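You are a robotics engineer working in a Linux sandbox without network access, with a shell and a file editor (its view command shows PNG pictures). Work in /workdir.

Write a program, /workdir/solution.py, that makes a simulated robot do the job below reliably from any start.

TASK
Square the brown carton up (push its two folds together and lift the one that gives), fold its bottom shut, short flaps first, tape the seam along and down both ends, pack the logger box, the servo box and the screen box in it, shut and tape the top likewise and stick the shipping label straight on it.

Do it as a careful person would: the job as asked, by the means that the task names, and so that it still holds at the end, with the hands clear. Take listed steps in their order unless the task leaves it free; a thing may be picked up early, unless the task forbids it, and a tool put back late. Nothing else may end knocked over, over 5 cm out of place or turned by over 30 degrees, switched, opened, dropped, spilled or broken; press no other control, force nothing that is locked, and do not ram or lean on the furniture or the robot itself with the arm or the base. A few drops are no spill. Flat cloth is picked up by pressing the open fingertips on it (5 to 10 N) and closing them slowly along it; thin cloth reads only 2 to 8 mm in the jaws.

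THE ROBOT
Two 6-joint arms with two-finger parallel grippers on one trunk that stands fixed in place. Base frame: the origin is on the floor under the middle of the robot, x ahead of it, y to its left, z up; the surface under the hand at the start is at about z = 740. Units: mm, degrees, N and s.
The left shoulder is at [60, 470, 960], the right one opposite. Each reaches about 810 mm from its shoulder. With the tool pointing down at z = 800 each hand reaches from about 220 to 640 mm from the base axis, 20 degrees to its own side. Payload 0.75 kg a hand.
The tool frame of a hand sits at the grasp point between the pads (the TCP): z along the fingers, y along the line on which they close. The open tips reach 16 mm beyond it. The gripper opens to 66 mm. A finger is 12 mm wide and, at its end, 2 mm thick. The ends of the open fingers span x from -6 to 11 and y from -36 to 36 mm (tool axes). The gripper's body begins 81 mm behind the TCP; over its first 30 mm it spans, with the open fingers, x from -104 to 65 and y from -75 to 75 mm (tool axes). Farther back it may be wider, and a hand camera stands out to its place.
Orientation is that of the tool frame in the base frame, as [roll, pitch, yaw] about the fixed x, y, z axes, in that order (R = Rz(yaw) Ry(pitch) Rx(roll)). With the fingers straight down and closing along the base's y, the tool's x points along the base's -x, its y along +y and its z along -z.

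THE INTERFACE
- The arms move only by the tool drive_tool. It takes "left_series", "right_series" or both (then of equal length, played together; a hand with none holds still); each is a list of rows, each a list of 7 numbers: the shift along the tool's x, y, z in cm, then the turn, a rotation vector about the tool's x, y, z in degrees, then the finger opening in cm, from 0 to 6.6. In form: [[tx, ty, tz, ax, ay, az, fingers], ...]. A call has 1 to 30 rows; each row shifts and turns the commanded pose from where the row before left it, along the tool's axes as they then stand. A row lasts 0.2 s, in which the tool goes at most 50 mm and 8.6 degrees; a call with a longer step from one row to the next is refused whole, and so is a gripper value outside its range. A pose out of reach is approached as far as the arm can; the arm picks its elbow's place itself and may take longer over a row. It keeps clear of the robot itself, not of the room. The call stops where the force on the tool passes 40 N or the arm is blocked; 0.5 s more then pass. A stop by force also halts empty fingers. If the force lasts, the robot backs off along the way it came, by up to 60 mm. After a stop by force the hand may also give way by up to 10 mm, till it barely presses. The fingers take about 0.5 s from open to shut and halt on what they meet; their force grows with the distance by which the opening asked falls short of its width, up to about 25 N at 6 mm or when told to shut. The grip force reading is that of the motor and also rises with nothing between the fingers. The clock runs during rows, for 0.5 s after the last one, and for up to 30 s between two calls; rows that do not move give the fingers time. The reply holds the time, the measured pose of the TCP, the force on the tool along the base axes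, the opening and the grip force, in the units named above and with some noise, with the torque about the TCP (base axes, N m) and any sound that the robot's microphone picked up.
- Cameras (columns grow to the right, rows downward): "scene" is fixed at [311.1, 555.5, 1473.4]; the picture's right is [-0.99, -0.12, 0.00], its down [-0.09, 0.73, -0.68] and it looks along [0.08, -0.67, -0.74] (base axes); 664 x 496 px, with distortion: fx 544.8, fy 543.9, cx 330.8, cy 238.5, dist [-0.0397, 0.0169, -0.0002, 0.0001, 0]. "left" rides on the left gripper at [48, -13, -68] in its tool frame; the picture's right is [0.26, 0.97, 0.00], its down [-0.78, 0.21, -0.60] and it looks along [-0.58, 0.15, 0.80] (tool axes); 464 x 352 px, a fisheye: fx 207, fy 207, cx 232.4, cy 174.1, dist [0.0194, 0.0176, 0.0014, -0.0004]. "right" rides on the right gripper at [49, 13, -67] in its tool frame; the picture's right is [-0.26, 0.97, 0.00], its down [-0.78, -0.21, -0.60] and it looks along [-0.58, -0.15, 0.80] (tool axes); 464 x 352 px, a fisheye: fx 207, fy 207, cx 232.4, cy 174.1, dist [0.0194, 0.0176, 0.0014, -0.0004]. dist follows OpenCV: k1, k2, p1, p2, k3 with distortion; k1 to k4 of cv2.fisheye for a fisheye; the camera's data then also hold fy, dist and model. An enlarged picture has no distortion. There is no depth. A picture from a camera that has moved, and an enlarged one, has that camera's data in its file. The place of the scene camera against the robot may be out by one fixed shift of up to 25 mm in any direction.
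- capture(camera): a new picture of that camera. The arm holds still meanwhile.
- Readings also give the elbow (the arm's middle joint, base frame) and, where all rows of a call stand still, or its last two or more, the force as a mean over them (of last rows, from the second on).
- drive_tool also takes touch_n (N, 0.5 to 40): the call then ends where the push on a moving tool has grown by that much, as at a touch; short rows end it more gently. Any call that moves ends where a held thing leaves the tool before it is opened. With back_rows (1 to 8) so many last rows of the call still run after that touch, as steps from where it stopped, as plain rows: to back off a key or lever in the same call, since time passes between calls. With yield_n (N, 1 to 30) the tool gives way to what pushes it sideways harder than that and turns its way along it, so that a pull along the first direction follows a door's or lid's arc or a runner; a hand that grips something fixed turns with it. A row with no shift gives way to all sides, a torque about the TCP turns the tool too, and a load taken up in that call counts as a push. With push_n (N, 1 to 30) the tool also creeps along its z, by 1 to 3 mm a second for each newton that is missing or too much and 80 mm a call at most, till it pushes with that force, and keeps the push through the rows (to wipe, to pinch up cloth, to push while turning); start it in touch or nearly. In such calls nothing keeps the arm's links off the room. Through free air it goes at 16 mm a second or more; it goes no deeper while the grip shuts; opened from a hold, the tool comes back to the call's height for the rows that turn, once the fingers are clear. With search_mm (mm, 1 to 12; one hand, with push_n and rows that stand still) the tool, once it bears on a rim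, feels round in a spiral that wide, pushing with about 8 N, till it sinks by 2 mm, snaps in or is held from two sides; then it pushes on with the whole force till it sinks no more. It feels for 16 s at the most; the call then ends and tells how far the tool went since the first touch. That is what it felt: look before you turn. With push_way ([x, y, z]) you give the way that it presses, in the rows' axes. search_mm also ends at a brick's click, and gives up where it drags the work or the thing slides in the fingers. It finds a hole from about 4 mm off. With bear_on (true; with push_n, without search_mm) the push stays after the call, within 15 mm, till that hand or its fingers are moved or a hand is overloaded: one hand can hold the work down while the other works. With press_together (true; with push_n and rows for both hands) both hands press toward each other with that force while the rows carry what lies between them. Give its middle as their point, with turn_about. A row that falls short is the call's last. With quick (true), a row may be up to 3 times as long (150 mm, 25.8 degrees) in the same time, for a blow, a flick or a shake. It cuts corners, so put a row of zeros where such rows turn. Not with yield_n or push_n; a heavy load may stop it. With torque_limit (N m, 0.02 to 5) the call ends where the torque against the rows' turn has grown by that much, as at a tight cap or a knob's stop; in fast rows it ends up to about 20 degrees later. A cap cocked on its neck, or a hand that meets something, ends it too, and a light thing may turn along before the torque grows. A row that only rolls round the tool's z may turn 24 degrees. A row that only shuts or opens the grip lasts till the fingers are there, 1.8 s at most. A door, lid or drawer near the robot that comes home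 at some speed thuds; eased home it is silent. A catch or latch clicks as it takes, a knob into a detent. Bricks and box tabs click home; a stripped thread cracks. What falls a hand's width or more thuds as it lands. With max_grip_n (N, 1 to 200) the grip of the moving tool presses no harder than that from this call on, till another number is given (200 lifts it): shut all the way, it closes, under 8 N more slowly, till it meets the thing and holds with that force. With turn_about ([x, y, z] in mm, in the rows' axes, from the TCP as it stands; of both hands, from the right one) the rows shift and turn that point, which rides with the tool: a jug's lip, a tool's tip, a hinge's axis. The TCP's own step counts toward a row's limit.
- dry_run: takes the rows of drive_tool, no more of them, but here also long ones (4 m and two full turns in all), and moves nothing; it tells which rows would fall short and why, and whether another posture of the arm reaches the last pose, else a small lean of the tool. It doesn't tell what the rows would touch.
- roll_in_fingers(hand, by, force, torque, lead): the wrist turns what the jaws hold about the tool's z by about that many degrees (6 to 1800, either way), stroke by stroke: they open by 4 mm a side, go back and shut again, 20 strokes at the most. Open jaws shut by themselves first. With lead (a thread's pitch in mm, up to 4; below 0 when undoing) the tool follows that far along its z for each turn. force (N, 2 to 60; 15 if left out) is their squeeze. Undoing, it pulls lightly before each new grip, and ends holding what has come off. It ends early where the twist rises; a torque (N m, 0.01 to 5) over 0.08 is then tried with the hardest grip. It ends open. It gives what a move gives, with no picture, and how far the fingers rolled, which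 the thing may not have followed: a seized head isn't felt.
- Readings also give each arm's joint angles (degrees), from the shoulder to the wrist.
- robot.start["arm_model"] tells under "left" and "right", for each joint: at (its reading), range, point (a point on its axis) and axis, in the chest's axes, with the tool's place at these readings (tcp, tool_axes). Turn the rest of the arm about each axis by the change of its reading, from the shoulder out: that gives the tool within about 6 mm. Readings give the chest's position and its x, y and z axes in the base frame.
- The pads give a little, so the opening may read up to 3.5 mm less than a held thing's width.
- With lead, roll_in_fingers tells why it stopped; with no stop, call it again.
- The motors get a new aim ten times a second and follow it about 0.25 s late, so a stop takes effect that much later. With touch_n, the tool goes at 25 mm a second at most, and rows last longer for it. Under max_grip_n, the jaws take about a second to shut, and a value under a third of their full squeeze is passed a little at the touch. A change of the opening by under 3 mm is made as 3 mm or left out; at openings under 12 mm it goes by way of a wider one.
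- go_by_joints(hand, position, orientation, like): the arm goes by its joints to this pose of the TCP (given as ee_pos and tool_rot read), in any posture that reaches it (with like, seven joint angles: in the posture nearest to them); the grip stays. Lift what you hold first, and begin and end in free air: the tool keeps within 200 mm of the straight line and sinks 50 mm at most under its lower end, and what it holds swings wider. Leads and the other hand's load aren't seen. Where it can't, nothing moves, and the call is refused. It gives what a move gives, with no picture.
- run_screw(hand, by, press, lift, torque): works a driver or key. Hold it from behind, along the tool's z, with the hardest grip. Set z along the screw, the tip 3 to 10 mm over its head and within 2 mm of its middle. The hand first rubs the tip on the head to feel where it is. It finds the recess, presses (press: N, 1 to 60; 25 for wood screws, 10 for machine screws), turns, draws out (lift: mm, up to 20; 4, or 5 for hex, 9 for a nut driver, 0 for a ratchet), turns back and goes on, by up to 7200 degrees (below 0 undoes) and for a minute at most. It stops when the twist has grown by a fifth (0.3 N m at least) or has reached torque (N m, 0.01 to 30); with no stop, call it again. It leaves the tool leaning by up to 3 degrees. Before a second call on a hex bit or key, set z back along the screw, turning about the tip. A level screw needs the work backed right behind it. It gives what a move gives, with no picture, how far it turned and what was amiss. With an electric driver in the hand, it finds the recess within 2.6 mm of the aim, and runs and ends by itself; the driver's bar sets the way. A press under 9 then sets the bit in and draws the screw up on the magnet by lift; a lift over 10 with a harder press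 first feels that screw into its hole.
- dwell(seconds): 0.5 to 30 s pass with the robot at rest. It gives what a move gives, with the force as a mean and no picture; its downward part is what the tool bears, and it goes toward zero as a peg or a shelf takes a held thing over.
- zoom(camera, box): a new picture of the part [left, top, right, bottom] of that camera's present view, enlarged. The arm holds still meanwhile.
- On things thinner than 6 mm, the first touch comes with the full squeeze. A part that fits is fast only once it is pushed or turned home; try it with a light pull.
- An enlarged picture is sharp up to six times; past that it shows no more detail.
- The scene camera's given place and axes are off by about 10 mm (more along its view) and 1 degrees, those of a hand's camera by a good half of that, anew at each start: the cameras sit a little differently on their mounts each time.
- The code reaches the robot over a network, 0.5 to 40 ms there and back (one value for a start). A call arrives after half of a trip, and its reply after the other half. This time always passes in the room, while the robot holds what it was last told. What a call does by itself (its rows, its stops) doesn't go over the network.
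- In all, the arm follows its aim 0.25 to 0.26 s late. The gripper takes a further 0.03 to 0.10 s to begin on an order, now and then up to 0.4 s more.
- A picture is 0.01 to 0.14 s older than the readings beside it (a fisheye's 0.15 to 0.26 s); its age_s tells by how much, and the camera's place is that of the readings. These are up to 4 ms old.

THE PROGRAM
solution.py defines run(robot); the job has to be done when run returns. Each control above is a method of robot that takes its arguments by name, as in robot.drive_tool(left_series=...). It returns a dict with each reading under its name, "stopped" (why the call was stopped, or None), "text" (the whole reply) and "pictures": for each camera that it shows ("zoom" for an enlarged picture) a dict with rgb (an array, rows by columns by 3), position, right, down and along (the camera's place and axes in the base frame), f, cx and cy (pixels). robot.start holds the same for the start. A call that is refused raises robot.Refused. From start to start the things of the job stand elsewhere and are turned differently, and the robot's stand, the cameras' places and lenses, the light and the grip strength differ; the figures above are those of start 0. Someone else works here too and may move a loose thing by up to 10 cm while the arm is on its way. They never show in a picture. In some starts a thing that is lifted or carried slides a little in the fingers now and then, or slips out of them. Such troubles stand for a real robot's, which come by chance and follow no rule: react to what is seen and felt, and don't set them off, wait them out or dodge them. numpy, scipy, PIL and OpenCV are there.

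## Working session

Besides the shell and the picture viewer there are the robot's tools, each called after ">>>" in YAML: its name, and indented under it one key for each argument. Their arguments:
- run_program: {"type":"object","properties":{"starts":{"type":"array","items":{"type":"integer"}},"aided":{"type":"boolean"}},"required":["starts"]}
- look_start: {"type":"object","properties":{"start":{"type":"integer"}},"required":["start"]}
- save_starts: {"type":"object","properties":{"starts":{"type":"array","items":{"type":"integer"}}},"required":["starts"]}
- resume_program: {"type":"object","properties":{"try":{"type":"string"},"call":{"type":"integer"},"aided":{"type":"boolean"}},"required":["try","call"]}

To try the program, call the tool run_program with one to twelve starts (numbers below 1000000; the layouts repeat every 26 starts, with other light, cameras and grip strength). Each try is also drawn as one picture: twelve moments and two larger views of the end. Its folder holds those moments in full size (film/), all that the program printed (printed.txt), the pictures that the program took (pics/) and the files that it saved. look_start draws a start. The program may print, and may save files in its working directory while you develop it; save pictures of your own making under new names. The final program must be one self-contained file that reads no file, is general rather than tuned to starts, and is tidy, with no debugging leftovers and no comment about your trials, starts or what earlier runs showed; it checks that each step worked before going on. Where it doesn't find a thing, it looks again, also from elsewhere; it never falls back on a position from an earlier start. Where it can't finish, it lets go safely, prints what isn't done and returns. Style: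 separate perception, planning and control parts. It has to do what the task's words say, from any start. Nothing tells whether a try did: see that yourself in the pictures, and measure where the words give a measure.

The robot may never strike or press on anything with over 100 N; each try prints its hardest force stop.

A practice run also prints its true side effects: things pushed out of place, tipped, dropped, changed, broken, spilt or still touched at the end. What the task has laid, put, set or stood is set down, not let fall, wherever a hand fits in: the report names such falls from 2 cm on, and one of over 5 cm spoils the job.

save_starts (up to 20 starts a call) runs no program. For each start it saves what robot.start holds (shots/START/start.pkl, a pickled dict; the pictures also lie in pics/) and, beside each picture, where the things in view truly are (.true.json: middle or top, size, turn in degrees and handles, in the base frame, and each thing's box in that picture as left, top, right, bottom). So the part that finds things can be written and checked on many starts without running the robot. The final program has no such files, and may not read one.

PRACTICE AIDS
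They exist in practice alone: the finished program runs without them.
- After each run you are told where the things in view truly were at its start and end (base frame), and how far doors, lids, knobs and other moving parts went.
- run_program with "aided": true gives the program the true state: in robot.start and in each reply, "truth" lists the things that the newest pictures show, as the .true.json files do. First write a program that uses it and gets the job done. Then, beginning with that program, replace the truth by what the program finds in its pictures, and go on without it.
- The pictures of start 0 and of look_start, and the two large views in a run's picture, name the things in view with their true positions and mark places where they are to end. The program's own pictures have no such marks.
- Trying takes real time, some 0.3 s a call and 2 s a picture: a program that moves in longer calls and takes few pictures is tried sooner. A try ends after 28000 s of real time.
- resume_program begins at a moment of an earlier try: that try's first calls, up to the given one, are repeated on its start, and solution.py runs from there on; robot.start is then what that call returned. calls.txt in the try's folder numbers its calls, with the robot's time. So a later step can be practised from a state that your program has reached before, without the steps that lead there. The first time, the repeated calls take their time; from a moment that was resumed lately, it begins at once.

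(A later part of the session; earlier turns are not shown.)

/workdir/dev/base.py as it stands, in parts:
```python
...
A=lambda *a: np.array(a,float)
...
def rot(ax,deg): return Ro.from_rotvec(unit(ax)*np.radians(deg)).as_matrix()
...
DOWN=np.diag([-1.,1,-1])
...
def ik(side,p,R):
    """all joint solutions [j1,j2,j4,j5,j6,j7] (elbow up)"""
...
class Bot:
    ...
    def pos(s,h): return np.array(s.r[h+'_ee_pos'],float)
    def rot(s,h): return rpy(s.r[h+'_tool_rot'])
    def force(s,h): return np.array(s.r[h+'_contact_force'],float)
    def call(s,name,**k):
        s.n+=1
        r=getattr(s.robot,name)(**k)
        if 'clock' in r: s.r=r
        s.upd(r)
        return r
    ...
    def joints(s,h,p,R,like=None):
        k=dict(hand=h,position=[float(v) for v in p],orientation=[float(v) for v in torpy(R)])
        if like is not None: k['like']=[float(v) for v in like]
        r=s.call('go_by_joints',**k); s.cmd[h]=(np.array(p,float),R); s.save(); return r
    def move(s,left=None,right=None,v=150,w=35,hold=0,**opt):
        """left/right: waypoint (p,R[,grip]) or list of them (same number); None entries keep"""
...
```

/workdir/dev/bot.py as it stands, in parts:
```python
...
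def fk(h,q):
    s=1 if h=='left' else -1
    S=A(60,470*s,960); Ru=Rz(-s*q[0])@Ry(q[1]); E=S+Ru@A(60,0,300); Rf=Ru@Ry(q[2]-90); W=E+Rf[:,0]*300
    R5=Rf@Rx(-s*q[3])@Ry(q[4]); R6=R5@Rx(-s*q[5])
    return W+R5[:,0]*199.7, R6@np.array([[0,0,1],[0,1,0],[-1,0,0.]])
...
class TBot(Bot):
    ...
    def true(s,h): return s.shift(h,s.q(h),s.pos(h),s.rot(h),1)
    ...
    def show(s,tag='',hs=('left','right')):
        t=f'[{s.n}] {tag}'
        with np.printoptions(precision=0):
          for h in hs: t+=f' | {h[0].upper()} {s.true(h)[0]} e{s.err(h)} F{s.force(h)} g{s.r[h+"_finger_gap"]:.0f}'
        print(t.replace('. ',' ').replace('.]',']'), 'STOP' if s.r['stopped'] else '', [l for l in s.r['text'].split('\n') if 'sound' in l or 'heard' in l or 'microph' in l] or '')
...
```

View /workdir/runs/011_start0/film.png

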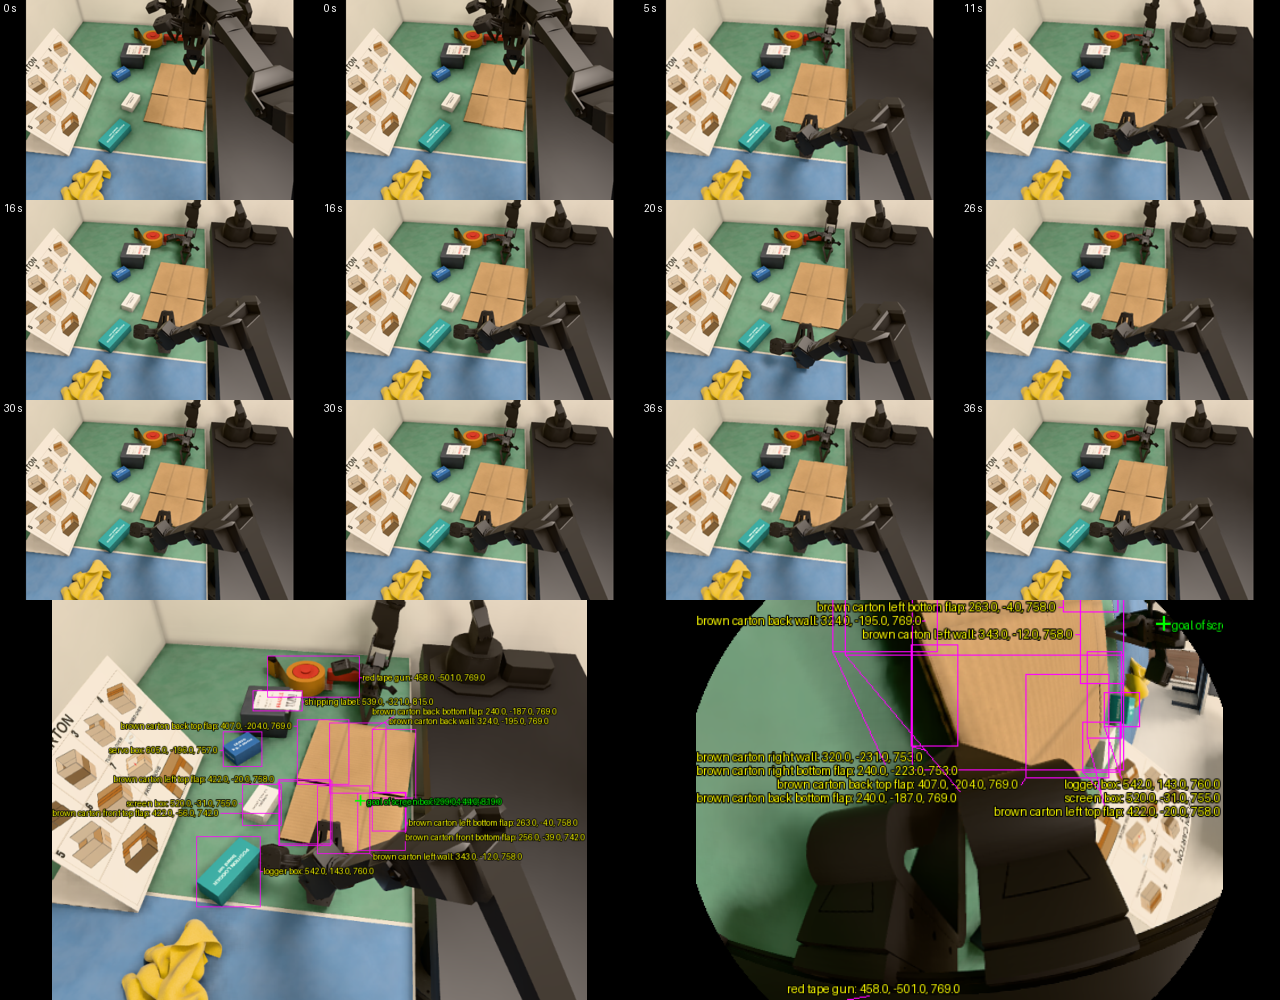

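```bash
cd /workdir && python3 mont.py tmp/m.png 3 600 runs/003_start1/pics/00[1-8]_zoom.png runs/005_start0/pics/011_zoom.png; cat mont.py
```

```text
import sys
from PIL import Image, ImageDraw
# usage: mont.py out cols width files...
out,cols,w=sys.argv[1],int(sys.argv[2]),int(sys.argv[3]); fs=sys.argv[4:]
ims=[Image.open(f).convert('RGB') for f in fs]
ims=[im.resize((w,int(im.height*w/im.width)),Image.LANCZOS) for im in ims]
h=max(im.height for im in ims)
W=Image.new('RGB',(w*cols,h*((len(ims)+cols-1)//cols)))
for k,im in enumerate(ims):
    ImageDraw.Draw(im).text((4,4),fs[k].split('/')[-1],fill=(255,0,255))
    W.paste(im,(k%cols*w,k//cols*h))
W.save(out)
```

View /workdir/tmp/m.png

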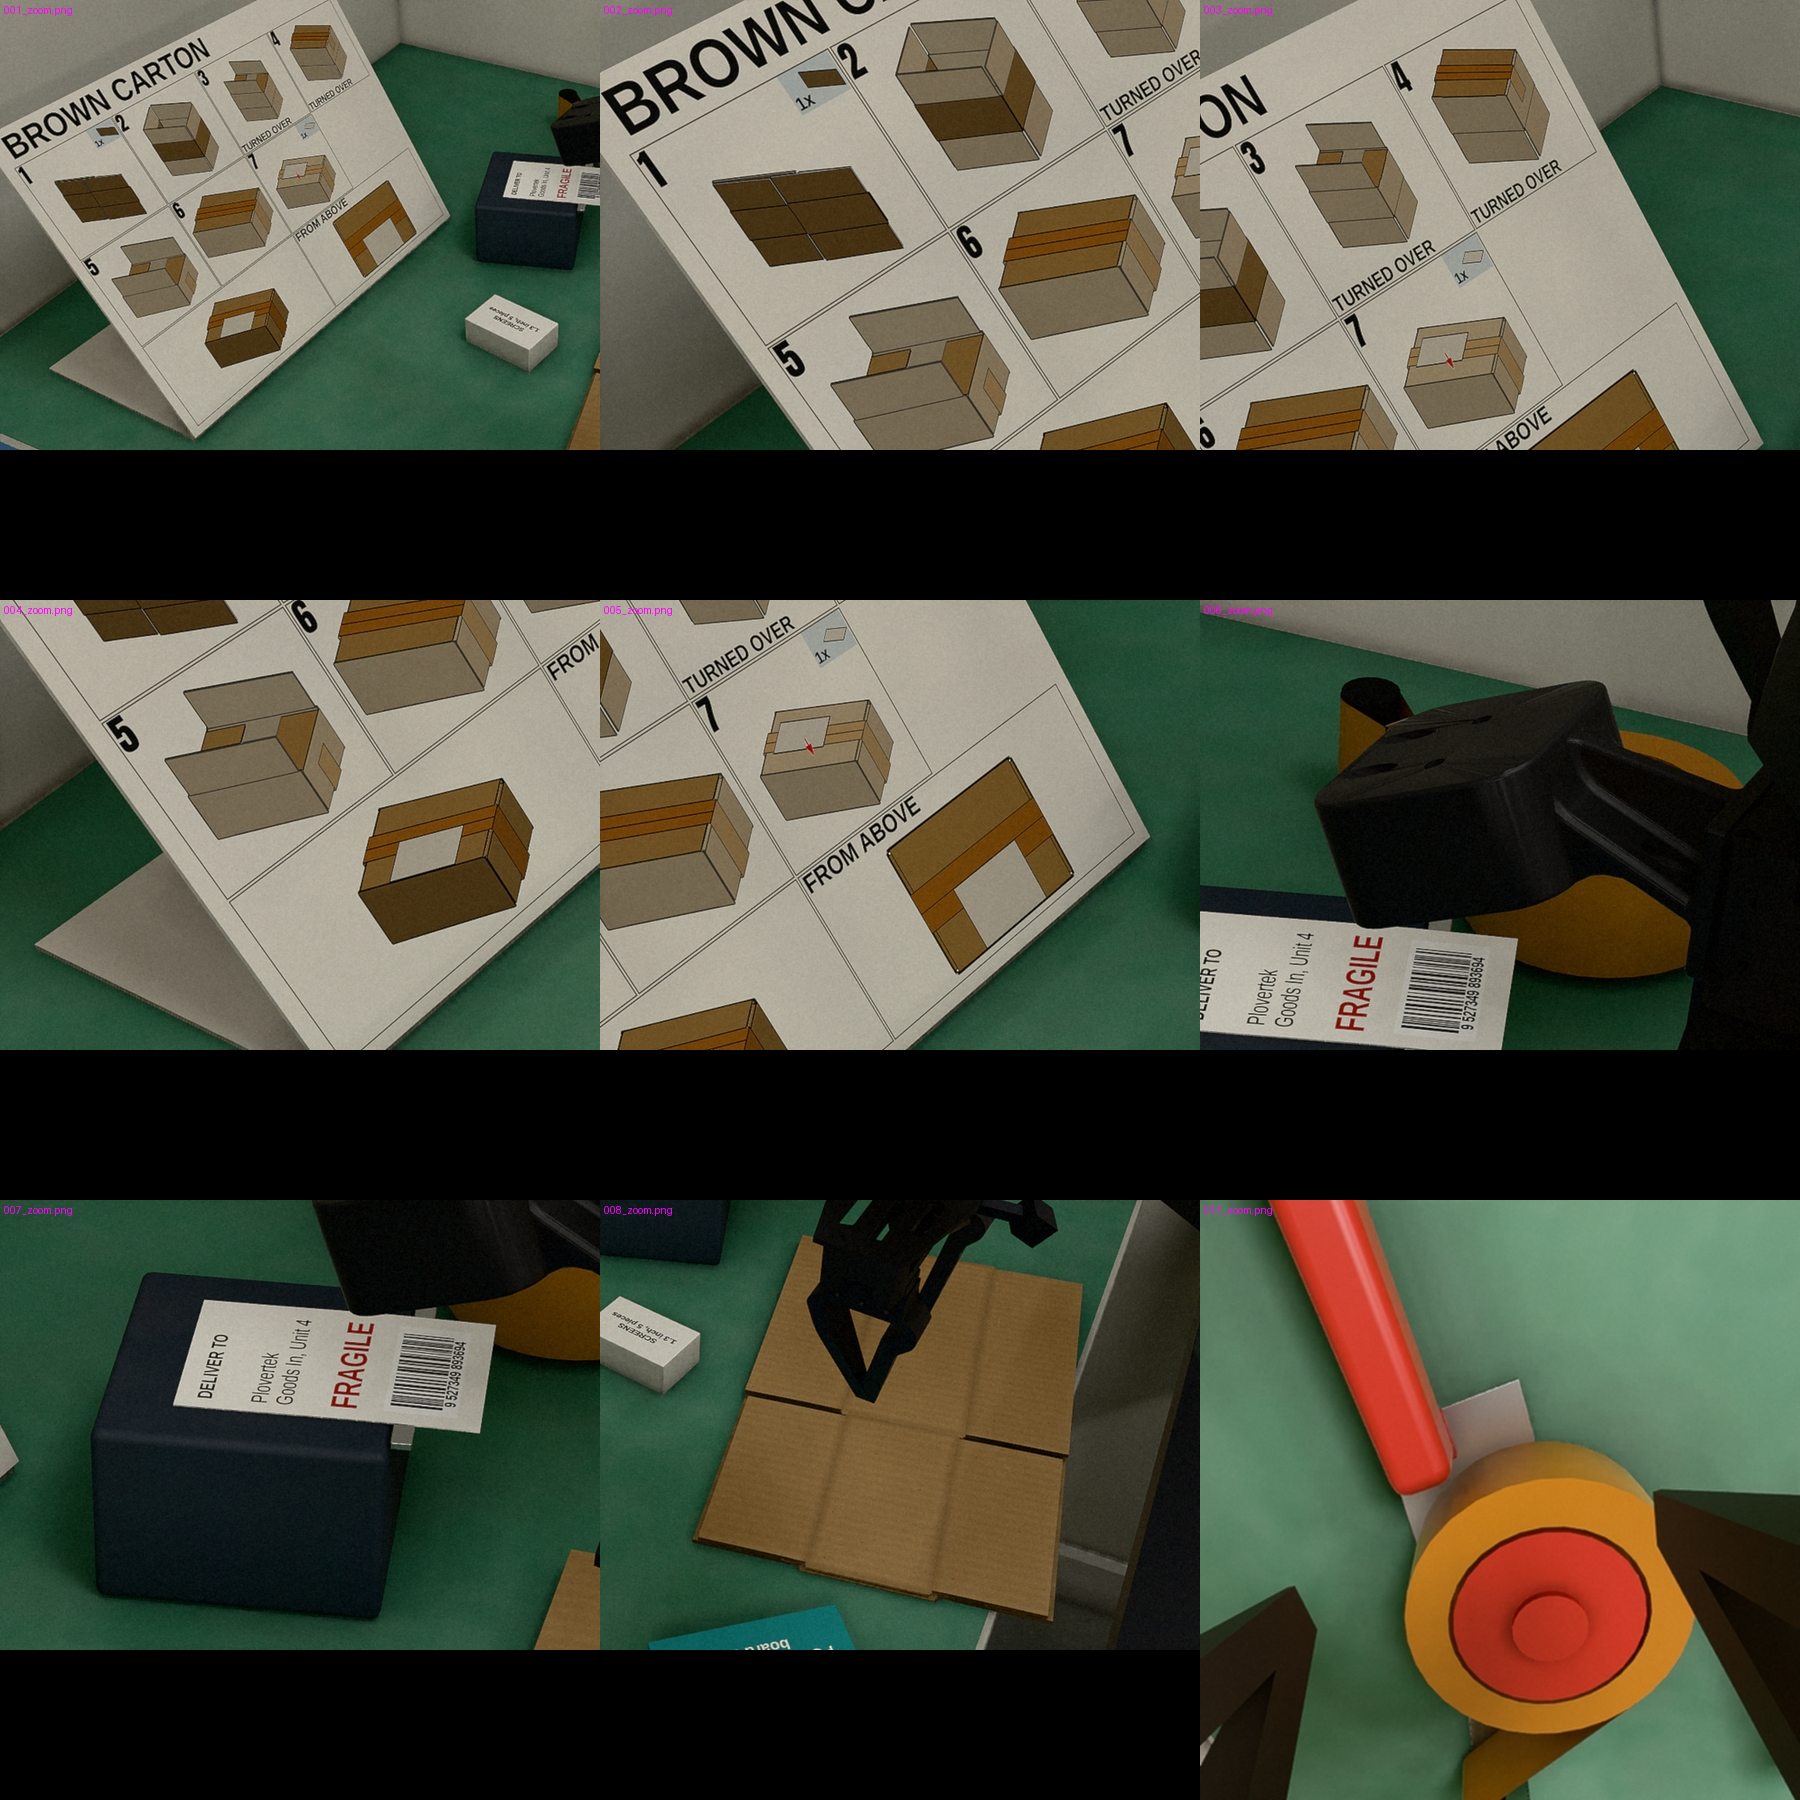

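```bash
cd /workdir && cat > solution.py <<'EOF'
import sys; sys.path.insert(0,'/workdir/dev')
from bot import *
def run(robot):
    b=Bot(robot)
    np.set_printoptions(precision=2,suppress=True,linewidth=220)
    b.joints('left',A(400,250,900),DOWN); b.joints('right',A(400,-380,950),DOWN)
    print(b.r['text'])
    def q(h): return ik(h,b.pos(h),b.rot(h))[0]
    q0={h:ik(h,*b.cmd[h])[0] for h in b.cmd}
    print('fk check',fk('left',q0['left'])[0],A(*b.r['left_joint angles']),q('left'))
    S=[0,1,2]+list(np.arange(2,-2.01,-.25))+list(np.arange(-1.75,2.01,.25))+[1,0,-1,-2]
    for s in S:
        W={h:fk(h,q0[h]+s) for h in q0}
        b.move(**W)
        print(f'{s:5.2f}',q('left')-q0['left'],q('right')-q0['right'],b.force('left'))
    for t in (1,3,10):
        b.call('dwell',seconds=t); print('dwell',q('left')-q0['left'],q('right')-q0['right'])
    r=robot.dry_run(left_series=[[0,0,-100,0,0,0,6.6]]); print(r['text'])
    # stop test
    b.joints('right',A(330,-420,800),DOWN); b.joints('left',A(400,250,900),DOWN); b.show('before')
    c=dict(b.cmd)
    r=b.move(right=(A(330,-420,710),DOWN,0),left=(A(400,340,900),DOWN),v=30); print(r['text']); b.show('stop')
    b.move(left=(None,None),right=(None,None),hold=2); b.show('still')
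    b.move(left=(b.cmd['left'][0]+A(0,-50,0),None),right=(b.cmd['right'][0]+A(0,0,50),None)); b.show('moved')
    b.joints('left',b.cmd['left'][0]+A(0,50,0),b.cmd['left'][1]);b.move(left=(b.cmd['left'][0]+A(0,-50,0),None)); b.show('ref')
    b.joints('right',A(330,-420,800),DOWN); b.joints('left',A(400,250,900),DOWN); b.show('before')
    r=b.move(right=(A(330,-420,710),DOWN,0),v=30); print(r['text']); b.show('stop')
    b.move(right=(b.cmd['right'][0]+A(0,0,50),None)); b.show('moved')
    b.move(left=(b.cmd['left'][0]+A(0,-50,0),None)); b.show('moved')
    b.joints('left',b.cmd['left'][0]+A(0,50,0),b.cmd['left'][1]);b.move(left=(b.cmd['left'][0]+A(0,-50,0),None)); b.show('ref')
EOF
```

```text
(no output)
```

>>> run_program:
  starts: [0]
  aided: true

```text
start 0: the program ran to its end; ended at 63 s after 60 calls; force stops 2, the hardest at 54 N; side effects: none; picture: runs/014_start0/film.png
truly, at the start (base frame, mm): brown carton middle [324.0, -44.0, 742.0], turned -94.0 degrees; logger box middle [542.0, 143.0, 760.0], turned -27.0 degrees; brown carton inside top [284.0, -41.0, 818.0], turned -94.0 degrees; servo box middle [605.0, -196.0, 757.0], turned 141.0 degrees; screen box middle [520.0, -31.0, 755.0], turned 75.0 degrees; shipping label middle [539.0, -321.0, 815.0], turned -87.0 degrees; brown carton back top flap middle [396.0, -200.0, 751.0], turned to 0.0 degrees (shut 90.0, open 0.0); brown carton back wall middle [312.0, -194.0, 751.0], turned to 178.0 degrees (shut 90.0, open 0.0); brown carton back bottom flap middle [229.0, -187.0, 751.0], turned to 0.0 degrees (shut 90.0, open 0.0); brown carton front top flap middle [407.0, -51.0, 742.0], turned to 0.0 degrees (shut 90.0, open 0.0); label feeder middle [565.0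, -320.0, 777.0], turned -87.0 degrees; brown carton left top flap middle [406.0, -15.0, 748.0], turned to 0.0 degrees (shut 90.0, open 0.0); brown carton left wall middle [327.0, -9.0, 748.0], turned to 2.0 degrees (shut 90.0, open 0.0); brown carton front bottom flap middle [240.0, -38.0, 742.0], turned to 0.0 degrees (shut 90.0, open 0.0); brown carton left bottom flap middle [247.0, -3.0, 748.0], turned to 0.0 degrees (shut 90.0, open 0.0); red tape gun middle [458.0, -501.0, 769.0], turned 3.0 degrees
truly, at the end (base frame, mm): brown carton middle [324.0, -44.0, 742.0], turned -94.0 degrees; logger box middle [542.0, 143.0, 760.0], turned -27.0 degrees; brown carton inside top [284.0, -41.0, 818.0], turned -94.0 degrees; servo box middle [605.0, -196.0, 757.0], turned 141.0 degrees; screen box middle [520.0, -31.0, 755.0], turned 75.0 degrees; shipping label middle [539.0, -321.0, 815.0], turned -87.0 degrees; red tape gun middle [458.0, -501.0, 769.0], turned 3.0 degrees; brown carton right wall middle [310.0, -229.0, 744.0], turned to 2.0 degrees (shut 90.0, open 0.0); brown carton right top flap middle [389.0, -235.0, 744.0], turned to -0.0 degrees (shut 90.0, open 0.0); brown carton right bottom flap middle [230.0, -223.0, 744.0], turned to -0.0 degrees (shut 90.0, open 0.0); brown carton back wall middle [312.0, -194.0, 751.0], turned to 178.0 degrees (shut 90.0, open 0.0); brown carton back top flap middle [396.0, -200.0, 751.0], turned to 0.0 degrees (shut 90.0, open 0.0); brown carton back bottom flap middle [229.0, -187.0, 751.0], turned to 0.0 degrees (shut 90.0, open 0.0); brown carton left top flap middle [406.0, -15.0, 748.0], turned to 0.0 degrees (shut 90.0, open 0.0); label feeder middle [565.0, -320.0, 777.0], turned -87.0 degrees; brown carton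 left wall middle [327.0, -9.0, 748.0], turned to 2.0 degrees (shut 90.0, open 0.0)
truly, parts that move: brown carton back top flap turns from 90 (shut) to 0 (open) degrees: 0 at the start, 0 to 0 on the way, 0 at the end; brown carton back wall turns from 90 (shut) to 0 (open) degrees: 178 at the start, 178 to 178 on the way, 178 at the end; brown carton back bottom flap turns from 90 (shut) to 0 (open) degrees: 0 at the start, 0 to 0 on the way, 0 at the end; brown carton front top flap turns from 90 (shut) to 0 (open) degrees: 0 at the start, 0 to 0 on the way, 0 at the end; brown carton left top flap turns from 90 (shut) to 0 (open) degrees: 0 at the start, 0 to 0 on the way, 0 at the end; brown carton left wall turns from 90 (shut) to 0 (open) degrees: 2 at the start, 2 to 2 on the way, 2 at the end; brown carton front bottom flap turns from 90 (shut) to 0 (open) degrees: 0 at the start, 0 to 0 on the way, 0 at the end; brown carton left bottom flap turns from 90 (shut) to 0 (open) degrees: 0 at the start, 0 to 0 on the way, 0 at the end
.8 -6.2] r[-0.11  0.9   0.  ] F[-2.   1.2 -7.9] g0.0 
[52] ref t=55.3 | L [391.2 254.8 884.6] e[-4.1  3.8 -6.2] r[ 0.5   0.6  -0.42] F[-7.7  6.6 -0.5] g66.0 | R [ 325.9 -421.1  800.6] e[-3.4 -0.7 -5.6] r[-0.11  0.9  -0.1 ] F[-1.6  0.2 -7.7] g0.0 
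[54] before t=56.8 | L [393.5 253.4 886.9] e[ -6.5   3.4 -13.1] r[ 1.1   1.8  -0.12] F[-1.7  0.3 -4.6] g66.0 | R [ 329.3 -420.4  798.9] e[-0.7 -0.4 -1.1] r[-0.1  0.3 -0.3] F[0.3 0.4 4.5] g0.0 
STOP stopped in row 11 (right hand): the force on the tool passed its limit at 54 N (the readings are from after the stop); the commanded pose is now the measured one
clock: 59.3
left_ee_pos: [394.1, 253.5, 887.6]
left_tool_rot: [178.8, -1.6, -180.0]
left_contact_force: [3.4, -2.4, 1.6]
left_moment: [0.08, 0.26, 0.02]
left_finger_gap: 66.0
left_grasp_force: 0.1
left_joint angles: [33.0, 16.5, 0.0, 102.2, -0.1, 63.4, 32.9]
left_elbow: [179.0, 393.0, 1230.8]
right_ee_pos: [330.2, -420.4, 755.7]
right_tool_rot: [-179.9, 0.0, 178.5]
right_contact_force: [-8.4, -0.3, 18.1]
right_moment: [0.02, -0.12, 0.04]
right_finger_gap: 0.0
right_grasp_force: 0.1
right_joint angles: [10.5, 17.8, 0.0, 137.2, -0.2, 25.1, 12.2]
right_elbow: [206.0, -442.9, 1226.9]
right joints allow a turn about the tool's z of: [160.0, -180.0]
chest position: [-0.5, 0.2, 959.9]
chest axes: [[1.0, 0.0, 0.0004], [0.0, 1.0, -0.0004], [-0.0004, 0.0004, 1.0]]
stops so far: 2, the hardest at 54 N
stopped in row 11 (right hand): the force on the tool passed its limit at 54 N (the readings are from after the stop); the commanded pose is now the measured one
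[55] stop t=59.3 | L [394.1 253.5 887.6] e[ -5.9   3.5 -12.4] r[ 1.2   1.6  -0.02] F[ 3.4 -2.4  1.6] g66.0 | R [ 330.2 -420.4  755.7] e[0. 0. 0.] r[0. 0. 0.] F[-8.4 -0.3 18.1] g0.0 stopped in row 11 (right hand): the force on the tool passed its limit at 54 N (the readings are from after the stop); the commanded pose is now the measured one
[56] moved t=60.2 | L [394.  253.4 887.5] e[ -6.    3.4 -12.5] r[ 1.2   1.6  -0.02] F[ 2.2 -1.5  2.8] g66.0 | R [ 325.9 -421.3  799.1] e[-4.3 -0.9 -6.6] r[-0.19  0.6   1.  ] F[-0.8  0.4 -8.3] g0.0 
[57] moved t=61.1 | L [391.3 204.7 888.2] e[ -8.7   4.7 -11.8] r[ 1.2   1.4  -0.31] F[-9.7  6.6 -1. ] g66.0 | R [ 325.6 -421.3  799.4] e[-4.6 -0.9 -6.3] r[-0.19  0.7   1.  ] F[-1.3  0.4 -7.8] g0.0 
[59] ref t=62.9 | L [394.4 202.1 894.3] e[-5.6  2.1 -5.7] r[ 0.7  0.8 -0.3] F[-9.2  7.6 -1.4] g66.0 | R [ 326.2 -421.1  800.1] e[-4.  -0.7 -5.6] r[-0.19  0.7   1.  ] F[-0.6  0.6 -7.8] g0.0
```

```bash
cd /workdir && cat runs/014_start0/printed.txt | cut -c1-260 | head -100
```

```text
clock: 2.9
left_ee_pos: [397.8, 251.3, 888.6]
left_tool_rot: [179.1, -1.4, 179.9]
left_contact_force: [10.7, -6.5, -0.8]
left_moment: [0.16, 0.23, 0.03]
left_finger_gap: 66.0
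left_grasp_force: 0.0
left_joint angles: [32.9, 16.8, 0.0, 101.3, 0.0, 63.6, 32.8]
left_elbow: [181.1, 392.0, 1230.0]
right_ee_pos: [398.9, -379.8, 941.5]
right_tool_rot: [-179.5, -1.5, 179.9]
right_contact_force: [11.6, 3.1, 0.4]
right_moment: [0.01, 0.24, -0.02]
right_finger_gap: 66.0
right_grasp_force: 0.2
right_joint angles: [15.0, 3.7, 0.0, 108.7, -0.1, 69.2, 15.1]
right_elbow: [136.0, -449.8, 1255.0]
chest position: [-0.1, -0.1, 959.9]
chest axes: [[1.0, 0.0, 0.0], [0.0, 1.0, 0.0], [0.0, 0.0, 1.0]]
fk check [400. 250. 900.] [ 32.9  16.8   0.  101.3   0.   63.6  32.8] [ 32.92  16.74 101.47   0.    63.46  32.81]
 0.00 [ 0.    1.52  0.15  0.   -0.01 -0.11] [ 0.15  1.31  0.1  -0.13  0.07  0.29] [ 9.6 -7.  -1.8]
 1.00 [0.87 1.49 0.9  0.94 0.66 0.61] [0.79 1.33 1.16 0.98 0.68 1.02] [ 2.2 -0.8  2.6]
 2.00 [1.8  2.15 2.09 1.95 1.51 1.69] [1.87 1.96 1.95 1.86 1.74 1.77] [ 1.2 -0.8  1.9]
 2.00 [1.79 2.15 2.18 2.01 1.5  1.65] [1.88 1.98 2.04 1.89 1.72 1.77] [ 1.8 -1.2  2.6]
 1.75 [1.77 2.2  2.16 1.77 1.87 1.72] [1.88 1.99 2.07 1.92 1.77 1.76] [-5.8  4.3 -0.9]
 1.50 [1.58 2.18 2.18 1.5  1.55 1.66] [1.77 1.98 2.04 1.71 1.56 1.71] [-0.6  0.5 -0.5]
 1.25 [1.42 2.2  1.86 1.3  1.6  1.7 ] [1.3  1.96 2.06 1.5  1.41 1.31] [-5.1  2.3 -2.5]
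 1.00 [1.13 2.21 1.61 1.09 1.33 1.03] [1.15 1.98 1.82 1.11 1.11 1.31] [-3.1  1.2 -3.1]
 0.75 [0.99 2.17 1.46 0.6  1.08 1.03] [0.91 1.96 1.38 0.83 1.13 1.17] [ 0.  -0.3 -5.5]
 0.50 [0.68 1.91 1.46 0.55 0.76 0.77] [0.76 1.82 1.28 0.49 0.71 0.75] [ 0.3 -0.2 -5.3]
 0.25 [0.34 1.8  1.02 0.43 0.65 0.5 ] [0.34 1.56 1.24 0.49 0.39 0.25] [ 0.3  0.5 -6.1]
 0.00 [ 0.16  1.49  0.86  0.09  0.34 -0.01] [0.19 1.45 0.77 0.18 0.32 0.21] [ 1.2 -0.3 -5.6]
-0.25 [-0.13  1.27  0.48  0.09  0.22 -0.19] [-0.09  1.32  0.2  -0.13  0.38  0.05] [ 0.3 -1.8 -6.2]
-0.50 [-0.37  1.03  0.15 -0.46  0.04 -0.27] [-0.25  1.    0.18 -0.44  0.06 -0.49] [ 1.6 -1.9 -5.4]
-0.75 [-0.68  0.9  -0.06 -0.64 -0.25 -0.39] [-0.53  0.39  0.1  -0.78 -0.52 -0.84] [ 0.5 -0.8 -6.5]
-1.00 [-0.84  0.38 -0.08 -0.8  -0.68 -0.88] [-0.65  0.36 -0.13 -1.04 -0.81 -0.66] [ 1.   0.2 -6.9]
-1.25 [-1.02  0.32 -0.81 -1.32 -0.66 -0.92] [-0.98  0.3  -0.57 -1.19 -0.9  -0.94] [ 1.6 -1.8 -4.7]
-1.50 [-1.47  0.2  -0.87 -1.32 -1.07 -1.28] [-1.23  0.04 -0.8  -1.44 -0.98 -1.09] [ 0.2  0.1 -5.2]
-1.75 [-1.67 -0.36 -1.02 -1.44 -1.57 -1.94] [-1.56 -0.41 -0.93 -1.62 -1.6  -1.35] [ 4.5 -2.7 -4.5]
-2.00 [-1.91 -0.46 -1.2  -1.76 -1.59 -1.93] [-2.03 -0.61 -1.12 -1.69 -1.82 -2.4 ] [ 1.1 -0.8 -5.6]
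-1.75 [-1.91 -0.52 -1.14 -1.63 -1.78 -1.9 ] [-1.98 -0.6  -1.18 -1.71 -1.66 -1.74] [ 2.4 -0.1 -3.4]
-1.50 [-1.59 -0.52 -1.18 -1.64 -1.73 -1.67] [-1.58 -0.66 -1.09 -1.69 -1.47 -1.25] [ 8.1 -5.3  0.6]
-1.25 [-1.4  -0.53 -1.17 -1.42 -1.39 -1.59] [-1.6  -0.61 -1.19 -1.31 -1.2  -1.32] [ 5.1 -3.3  1.4]
-1.00 [-1.24 -0.53 -0.89 -1.12 -1.37 -1.16] [-1.36 -0.57 -1.17 -0.93 -1.04 -1.22] [ 3.9 -1.7  2. ]
-0.75 [-0.82 -0.4  -0.79 -0.77 -0.86 -0.79] [-0.92 -0.54 -0.9  -0.93 -0.82 -0.78] [-0.5  0.4  3. ]
-0.50 [-0.66 -0.35 -0.4  -0.51 -0.74 -0.74] [-0.84 -0.53 -0.4  -0.55 -0.69 -0.64] [ 1.7 -0.3  2.9]
-0.25 [-0.51 -0.21 -0.13 -0.25 -0.59 -0.8 ] [-0.31 -0.1  -0.32 -0.53 -0.28 -0.01] [1.9 0.2 2.3]
 0.00 [-0.04  0.06  0.14 -0.22 -0.32  0.16] [-0.22 -0.02  0.01 -0.13 -0.06  0.12] [ 1.3 -0.3  3.3]
 0.25 [-0.02  0.44  0.27  0.36  0.16  0.11] [ 0.24  0.12  0.32 -0.09 -0.    0.58] [-0.3 -0.2  1.9]
 0.50 [0.45 0.65 0.51 0.37 0.42 0.48] [0.25 0.52 0.41 0.5  0.4  0.47] [ 1.2 -0.8  2.8]
 0.75 [0.64 0.77 0.89 0.65 0.48 0.53] [0.53 1.   0.5  0.52 0.96 0.74] [0.9 0.6 3.2]
 1.00 [0.87 1.03 1.15 0.93 0.65 1.02] [0.61 1.13 0.86 0.91 1.   0.77] [0.9 0.1 2. ]
 1.25 [1.16 1.23 1.53 1.2  0.74 1.17] [1.11 1.26 1.16 0.98 1.06 1.24] [ 1.1 -0.7  3.4]
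 1.50 [1.56 1.56 1.74 1.44 1.17 1.44] [1.17 1.53 1.52 1.4  1.37 1.34] [-0.3 -0.5  2.8]
 1.75 [1.57 1.81 1.96 1.88 1.41 1.52] [1.65 1.66 1.72 1.49 1.54 1.78] [ 1.2 -0.4  2.9]
 2.00 [2.03 2.12 2.17 1.86 1.65 1.96] [1.73 2.06 1.9  1.98 1.96 1.98] [ 1.4 -1.3  2.4]
 1.00 [0.9  2.13 1.93 1.17 1.39 0.86] [1.36 2.05 1.64 1.07 1.44 1.43] [-1.6  1.2 -3.8]
 0.00 [ 0.17  1.73  0.58 -0.1   0.49  0.18] [ 0.18  1.36  0.75  0.27  0.41 -0.03] [ 1.6 -1.7 -5.8]
-1.00 [-0.8   0.66 -0.29 -1.02 -0.51 -0.74] [-0.65  0.26 -0.18 -0.91 -0.59 -0.41] [ 0.8 -1.2 -5.9]
-2.00 [-1.81 -0.37 -1.38 -1.85 -1.22 -1.69] [-1.87 -0.62 -1.43 -1.91 -1.34 -1.76] [ 0.6 -1.  -4.5]
dwell [-1.86 -0.52 -1.39 -1.82 -1.42 -1.76] [-1.9  -0.7  -1.42 -1.98 -1.56 -1.76]
dwell [-1.84 -0.57 -1.56 -1.84 -1.42 -1.74] [-1.85 -0.8  -1.48 -2.03 -1.59 -1.7 ]
dwell [-1.83 -0.86 -1.61 -1.88 -1.53 -1.73] [-1.86 -0.99 -1.71 -2.12 -1.56 -1.68]
left hand would fall short: row 1 (row 1: joint 5 at its end (1 is at the shoulder); short by 695.0 mm and 0.0 degrees; no clear posture reaches the last pose from here)
[47] before t=49.0 | L [401.7 250.4 899.2] e[ 1.7  0.4 -0.8] r[-0.  -0.3 -0.4] F[ 0.8 -0.3  3.3] g66.0 | R [ 330.1 -418.8  800.1] e[0.1 1.2 0.1] r[-0.2 -0.1  0.4] F[2.6 0.9 4.8] g66.0 
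STOP stopped in row 10 (right hand): the force on the tool passed its limit at 49 N (the readings are from after the stop); the commanded pose is now the measured one
clock: 51.5
left_ee_pos: [395.3, 301.0, 890.8]
left_tool_rot: [179.3, -1.5, 179.9]
left_contact_force: [-6.7, 4.6, 1.4]
left_moment: [0.03, 0.18, -0.01]
left_finger_gap: 66.0
left_grasp_force: 0.1
left_joint angles: [26.7, 12.3, 0.0, 107.8, 0.1, 61.7, 26.5]
left_elbow: [168.9, 415.0, 1241.1]
right_ee_pos: [329.3, -420.4, 756.2]
right_tool_rot: [-179.9, -0.3, -179.6]
right_contact_force: [-3.9, -0.1, 2.7]
right_moment: [-0.03, 0.08, 0.04]
right_finger_gap: 0.0
right_grasp_force: 0.0
right_joint angles: [10.4, 17.7, 0.0, 137.3, 0.0, 25.4, 10.1]
right_elbow: [206.0, -442.9, 1228.0]
left joints allow a turn about the tool's z of: [200.0, -140.0]
right joints allow a turn about the tool's z of: [160.0, -180.0]
chest position: [-0.1, -0.1, 959.9]
chest axes: [[1.0, 0.0001, 0.0], [-0.0001, 1.0, 0.0], [0.0, 0.0, 1.0]]
stops so far: 1, the hardest at 49 N
stopped in row 10 (right hand): the force on the tool passed its limit at 49 N (the readings are from after the stop); the commanded pose is now the measured one
[48] stop t=51.5 | L [395.3 301.  890.8] e[0. 0. 0.] r[0. 0. 0.] F[-6.7  4.6  1.4] g66.0 | R [ 329.3 -420.4  756.2] e[0. 0. 0.] r[0. 0. 0.] F[-3.9 -0.1  2.7] g0.0 stopped in row 10 (right hand): the force on the tool passed its limit at 49 N (the readings are 
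[49] still t=52.6 | L [395.5 300.8 890.8] e[ 0.2 -0.2  0. ] r[0. 0. 0.] F[-6.4  4.2  0.9] g66.0 | R [ 329.4 -420.4  756.2] e[0.1 0.  0. ] r[0. 0. 0.] F[-4.  -1.   3.3] g0.0 
[50] moved t=53.6 | L [395.9 252.5 891.1] e[0.6 1.5 0.3] r[ 0.1 -0.2 -0.1] F[-8.5  6.1 -0.7] g66.0 | R [ 325.6 -421.2  800. ] e[-3.7 -0.8 -6.2] r[-0.11  0.9   0.  ] F[-2.   1.2 -7.9] g0.0 
[52] ref t=55.3 | L [391.2 254.8 884.6] e[-4.1  3.8 -6.2] r[ 0.5   0.6  -0.42] F[-7.7  6.6 -0.5] g66.0 | R [ 325.9 -421.1  800.6] e[-3.4 -0.7 -5.6] r[-0.11  0.9  -0.1 ] F[-1.6  0.2 -7.7] g0.0 
[54] before t=56.8 | L [393.5 253.4 886.9] e[ -6.5   3.4 -13.1] r[ 1.1   1.8  -0.12] F[-1.7  0.3 -4.6] g66.0 | R [ 329.3 -420.4  798.9] e[-0.7 -0.4 -1.1] r[-0.1  0.3 -0.3] F[0.3 0.4 4.5] g0.0 
STOP stopped in row 11 (right hand): the force on the tool passed its limit at 54 N (the readings are from after the stop); the commanded pose is now the measured one
clock: 59.3
left_ee_pos: [394.1, 253.5, 887.6]
left_tool_rot: [178.8, -1.6, -180.0]
left_contact_force: [3.4, -2.4, 1.6]
left_moment: [0.08, 0.26, 0.02]
```

```bash
cd /workdir
python3 -c "
import pickle,numpy as np
np.set_printoptions(precision=1,suppress=True,linewidth=200)
for s in range(26):
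    d=pickle.load(open(f'shots/{s}/start.pkl','rb'))
    import json
    T={}
    for c in ('scene','left','right'):
        for t in json.load(open(f'shots/{s}/pics/000_{c}.true.json'))['things']: T[t['name']]=t
    g=lambda n:(str([int(x) for x in T[n]['centre'][:2]])+str(int(T[n]['yaw'])) if n in T else '?').ljust(17)
    print(str(s).ljust(2),d['chest position'][2],'C',g('brown carton'),'L',g('logger box'),'S',g('servo box'),'W',g('screen box'),'F',g('label feeder'),'G',g('red tape gun'),'cam',np.array(d['pictures']['scene']['position']).astype(int))
print(d.keys()); print(d['arm_model']['right'])
"
```

```text
0  959.9 C [324, -44]-94     L [542, 143]-27     S [605, -196]141    W [520, -31]75      F [565, -320]-87    G [458, -501]3      cam [ 311  555 1473]
1  960.0 C [347, -39]-81     L [364, 184]-50     S [584, 179]-78     W [569, -72]-10     F [628, -254]-72    G [548, -480]13     cam [ 227  611 1376]
2  960.1 C [377, -108]-84    L [562, 185]179     S [381, 85]-163     W [584, -85]-15     F [656, -343]-84    G [432, -519]-2     cam [  31  239 1585]
3  960.1 C [415, -155]-90    L [556, 28]-103     S [569, 125]154     W [627, -256]-9     F [656, -380]-90    G [449, -546]10     cam [ 302  453 1469]
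4  960.1 C [371, -70]-66     L [365, 207]55      S [574, 119]179     W [638, -90]-134    F [651, -249]-108   G [497, -474]-11    cam [ 152 -415 1566]
5  960.0 C [393, -117]-103   L [413, 154]134     S [567, 37]65       W [604, -144]43     F [588, -313]-98    G [451, -471]-3     cam [ 308  510 1394]
6  960.2 C ?                 L [458, 80]-72      S [581, -155]-5     W [552, -281]-129   F [606, -430]-90    G [385, -601]3      cam [  -2 -519 1598]
7  960.1 C [371, -67]-81     L [454, 226]148     S [647, 112]126     W [565, 6]-163      F [654, -233]-84    G [498, -458]16     cam [   9  313 1527]
8  960.0 C [423, -112]-89    L [317, 213]15      S [456, 180]-87     W [608, 67]-126     F [635, -235]-118   G ?                 cam [ 347  454 1587]
9  960.0 C ?                 L [611, 29]-148     S [583, 161]103     W [674, -129]-108   F [656, -280]-90    G [449, -446]10     cam [  61 -453 1564]
10 959.9 C [343, -50]-76     L [610, 100]110     S [591, -210]-102   W [599, -87]175     F [647, -347]-83    G [454, -506]3      cam [-107  395 1871]
11 959.8 C [395, -150]-51    L [448, 79]-79      S [322, 131]-38     W [634, -120]149    F ?                 G [442, -580]2      cam [ 249  451 1484]
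12 960.0 C ?                 L [338, 125]-104    S [603, 108]-154    W [590, -15]-20     F [590, -295]-71    G [493, -520]9      cam [-389  733 1988]
13 960.0 C [400, -186]-104   L [416, 98]150      S [609, 55]-127     W [640, -103]-38    F [637, -280]-85    G [460, -550]35     cam [-135  951 1772]
14 960.0 C ?                 L [601, -39]56      S [397, 181]-157    W [576, -185]62     F [616, -325]-97    G ?                 cam [  -9 -481 1605]
15 959.9 C [415, -55]-90     L [383, 202]121     S [609, 54]152      W [606, -82]96      F [656, -280]-90    G [449, -446]10     cam [  72 1158 1852]
16 960.0 C [372, -62]-97     L [290, 148]3       S [522, 178]8       W [393, 137]-15     F [650, -246]-110   G ?                 cam [ 117  387 1578]
17 960.0 C [381, -7]-92      L [356, 210]100     S [581, 150]-161    W [608, -150]102    F [656, -280]-90    G [449, -446]10     cam [  10  358 1501]
18 959.9 C [341, -55]-80     L [324, 138]53      S [438, 222]-1      W [613, -155]171    F ?                 G ?                 cam [ 251  559 1460]
19 960.1 C [415, -155]-90    L [391, 125]120     S [565, 136]-87     W [508, 47]-75      F [656, -380]-90    G [449, -546]10     cam [ 330  559 1353]
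20 960.0 C [283, -27]-87     L [581, -31]-145    S [449, 152]-84     W [583, 135]21      F [589, -248]-79    G ?                 cam [ 191  963 1533]
21 959.9 C [294, 29]-103     L [526, 27]50       S [462, -126]115    W [450, 213]-43     F [514, -267]-96    G [468, -452]-15    cam [  71  672 1320]
22 960.0 C ?                 L [370, 219]5       S [304, 68]176      W [539, 197]-100    F [643, -230]-98    G ?                 cam [-748 1364 1734]
23 960.0 C [378, -71]-76     L [322, 121]113     S [583, -35]80      W [492, 116]35      F [627, -243]-92    G [547, -490]7      cam [  92  869 1497]
24 960.0 C [365, -117]-75    L [387, 172]98      S [543, 47]-124     W [612, -81]-92     F [604, -311]-91    G [418, -528]20     cam [ 397  592 1331]
25 960.1 C ?                 L [417, 166]20      S [611, 165]10      W [639, -165]-5     F ?                 G [427, -425]12     cam [ 277   50 1735]
dict_keys(['stopped', 'text', 'clock', 'left_ee_pos', 'left_tool_rot', 'left_contact_force', 'left_moment', 'left_finger_gap', 'left_grasp_force', 'left_joint angles', 'left_elbow', 'right_ee_pos', 'right_tool_rot', 'right_contact_force', 'right_moment', 'right_finger_gap', 'right_grasp_force', 'right_joint angles', 'right_elbow', 'chest position', 'chest axes', 'pictures', 'arm_model'])
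{'at': [38.53, -1.58, 0.0, 90.42, -0.02, 91.97, 38.37], 'range': [[-175.0, 175.0], [-104.0, 70.0], [0.0, 0.0], [2.0, 178.0], [-175.0, 175.0], [-105.0, 126.0], [-175.0, 175.0]], 'point': [[60.0, -470.0, -48.0], [60.0, -470.0, 0.0], [60.0, -470.0, 0.0], [100.1, -438.1, 301.5], [256.5, -313.5, 305.6], [334.8, -251.3, 307.6], [333.6, -252.2, 202.9]], 'axis': [[0.0, 0.0, 1.0], [-0.6229, 0.7823, 0.0], [0.0, 0.0, 0.0], [-0.6229, 0.7823, 0.0], [0.7822, 0.6227, 0.0203], [-0.6229, 0.7823, -0.0004], [-0.0108, -0.009, -0.9999]], 'slides': [False, False, False, False, False, False, False], 'tcp': [332.7, -253.1, 107.9], 'tool_axes': [[-0.9999, -0.0019, 0.01], [-0.002, 1.0, -0.009], [-0.01, -0.009, -0.9999]]}
```

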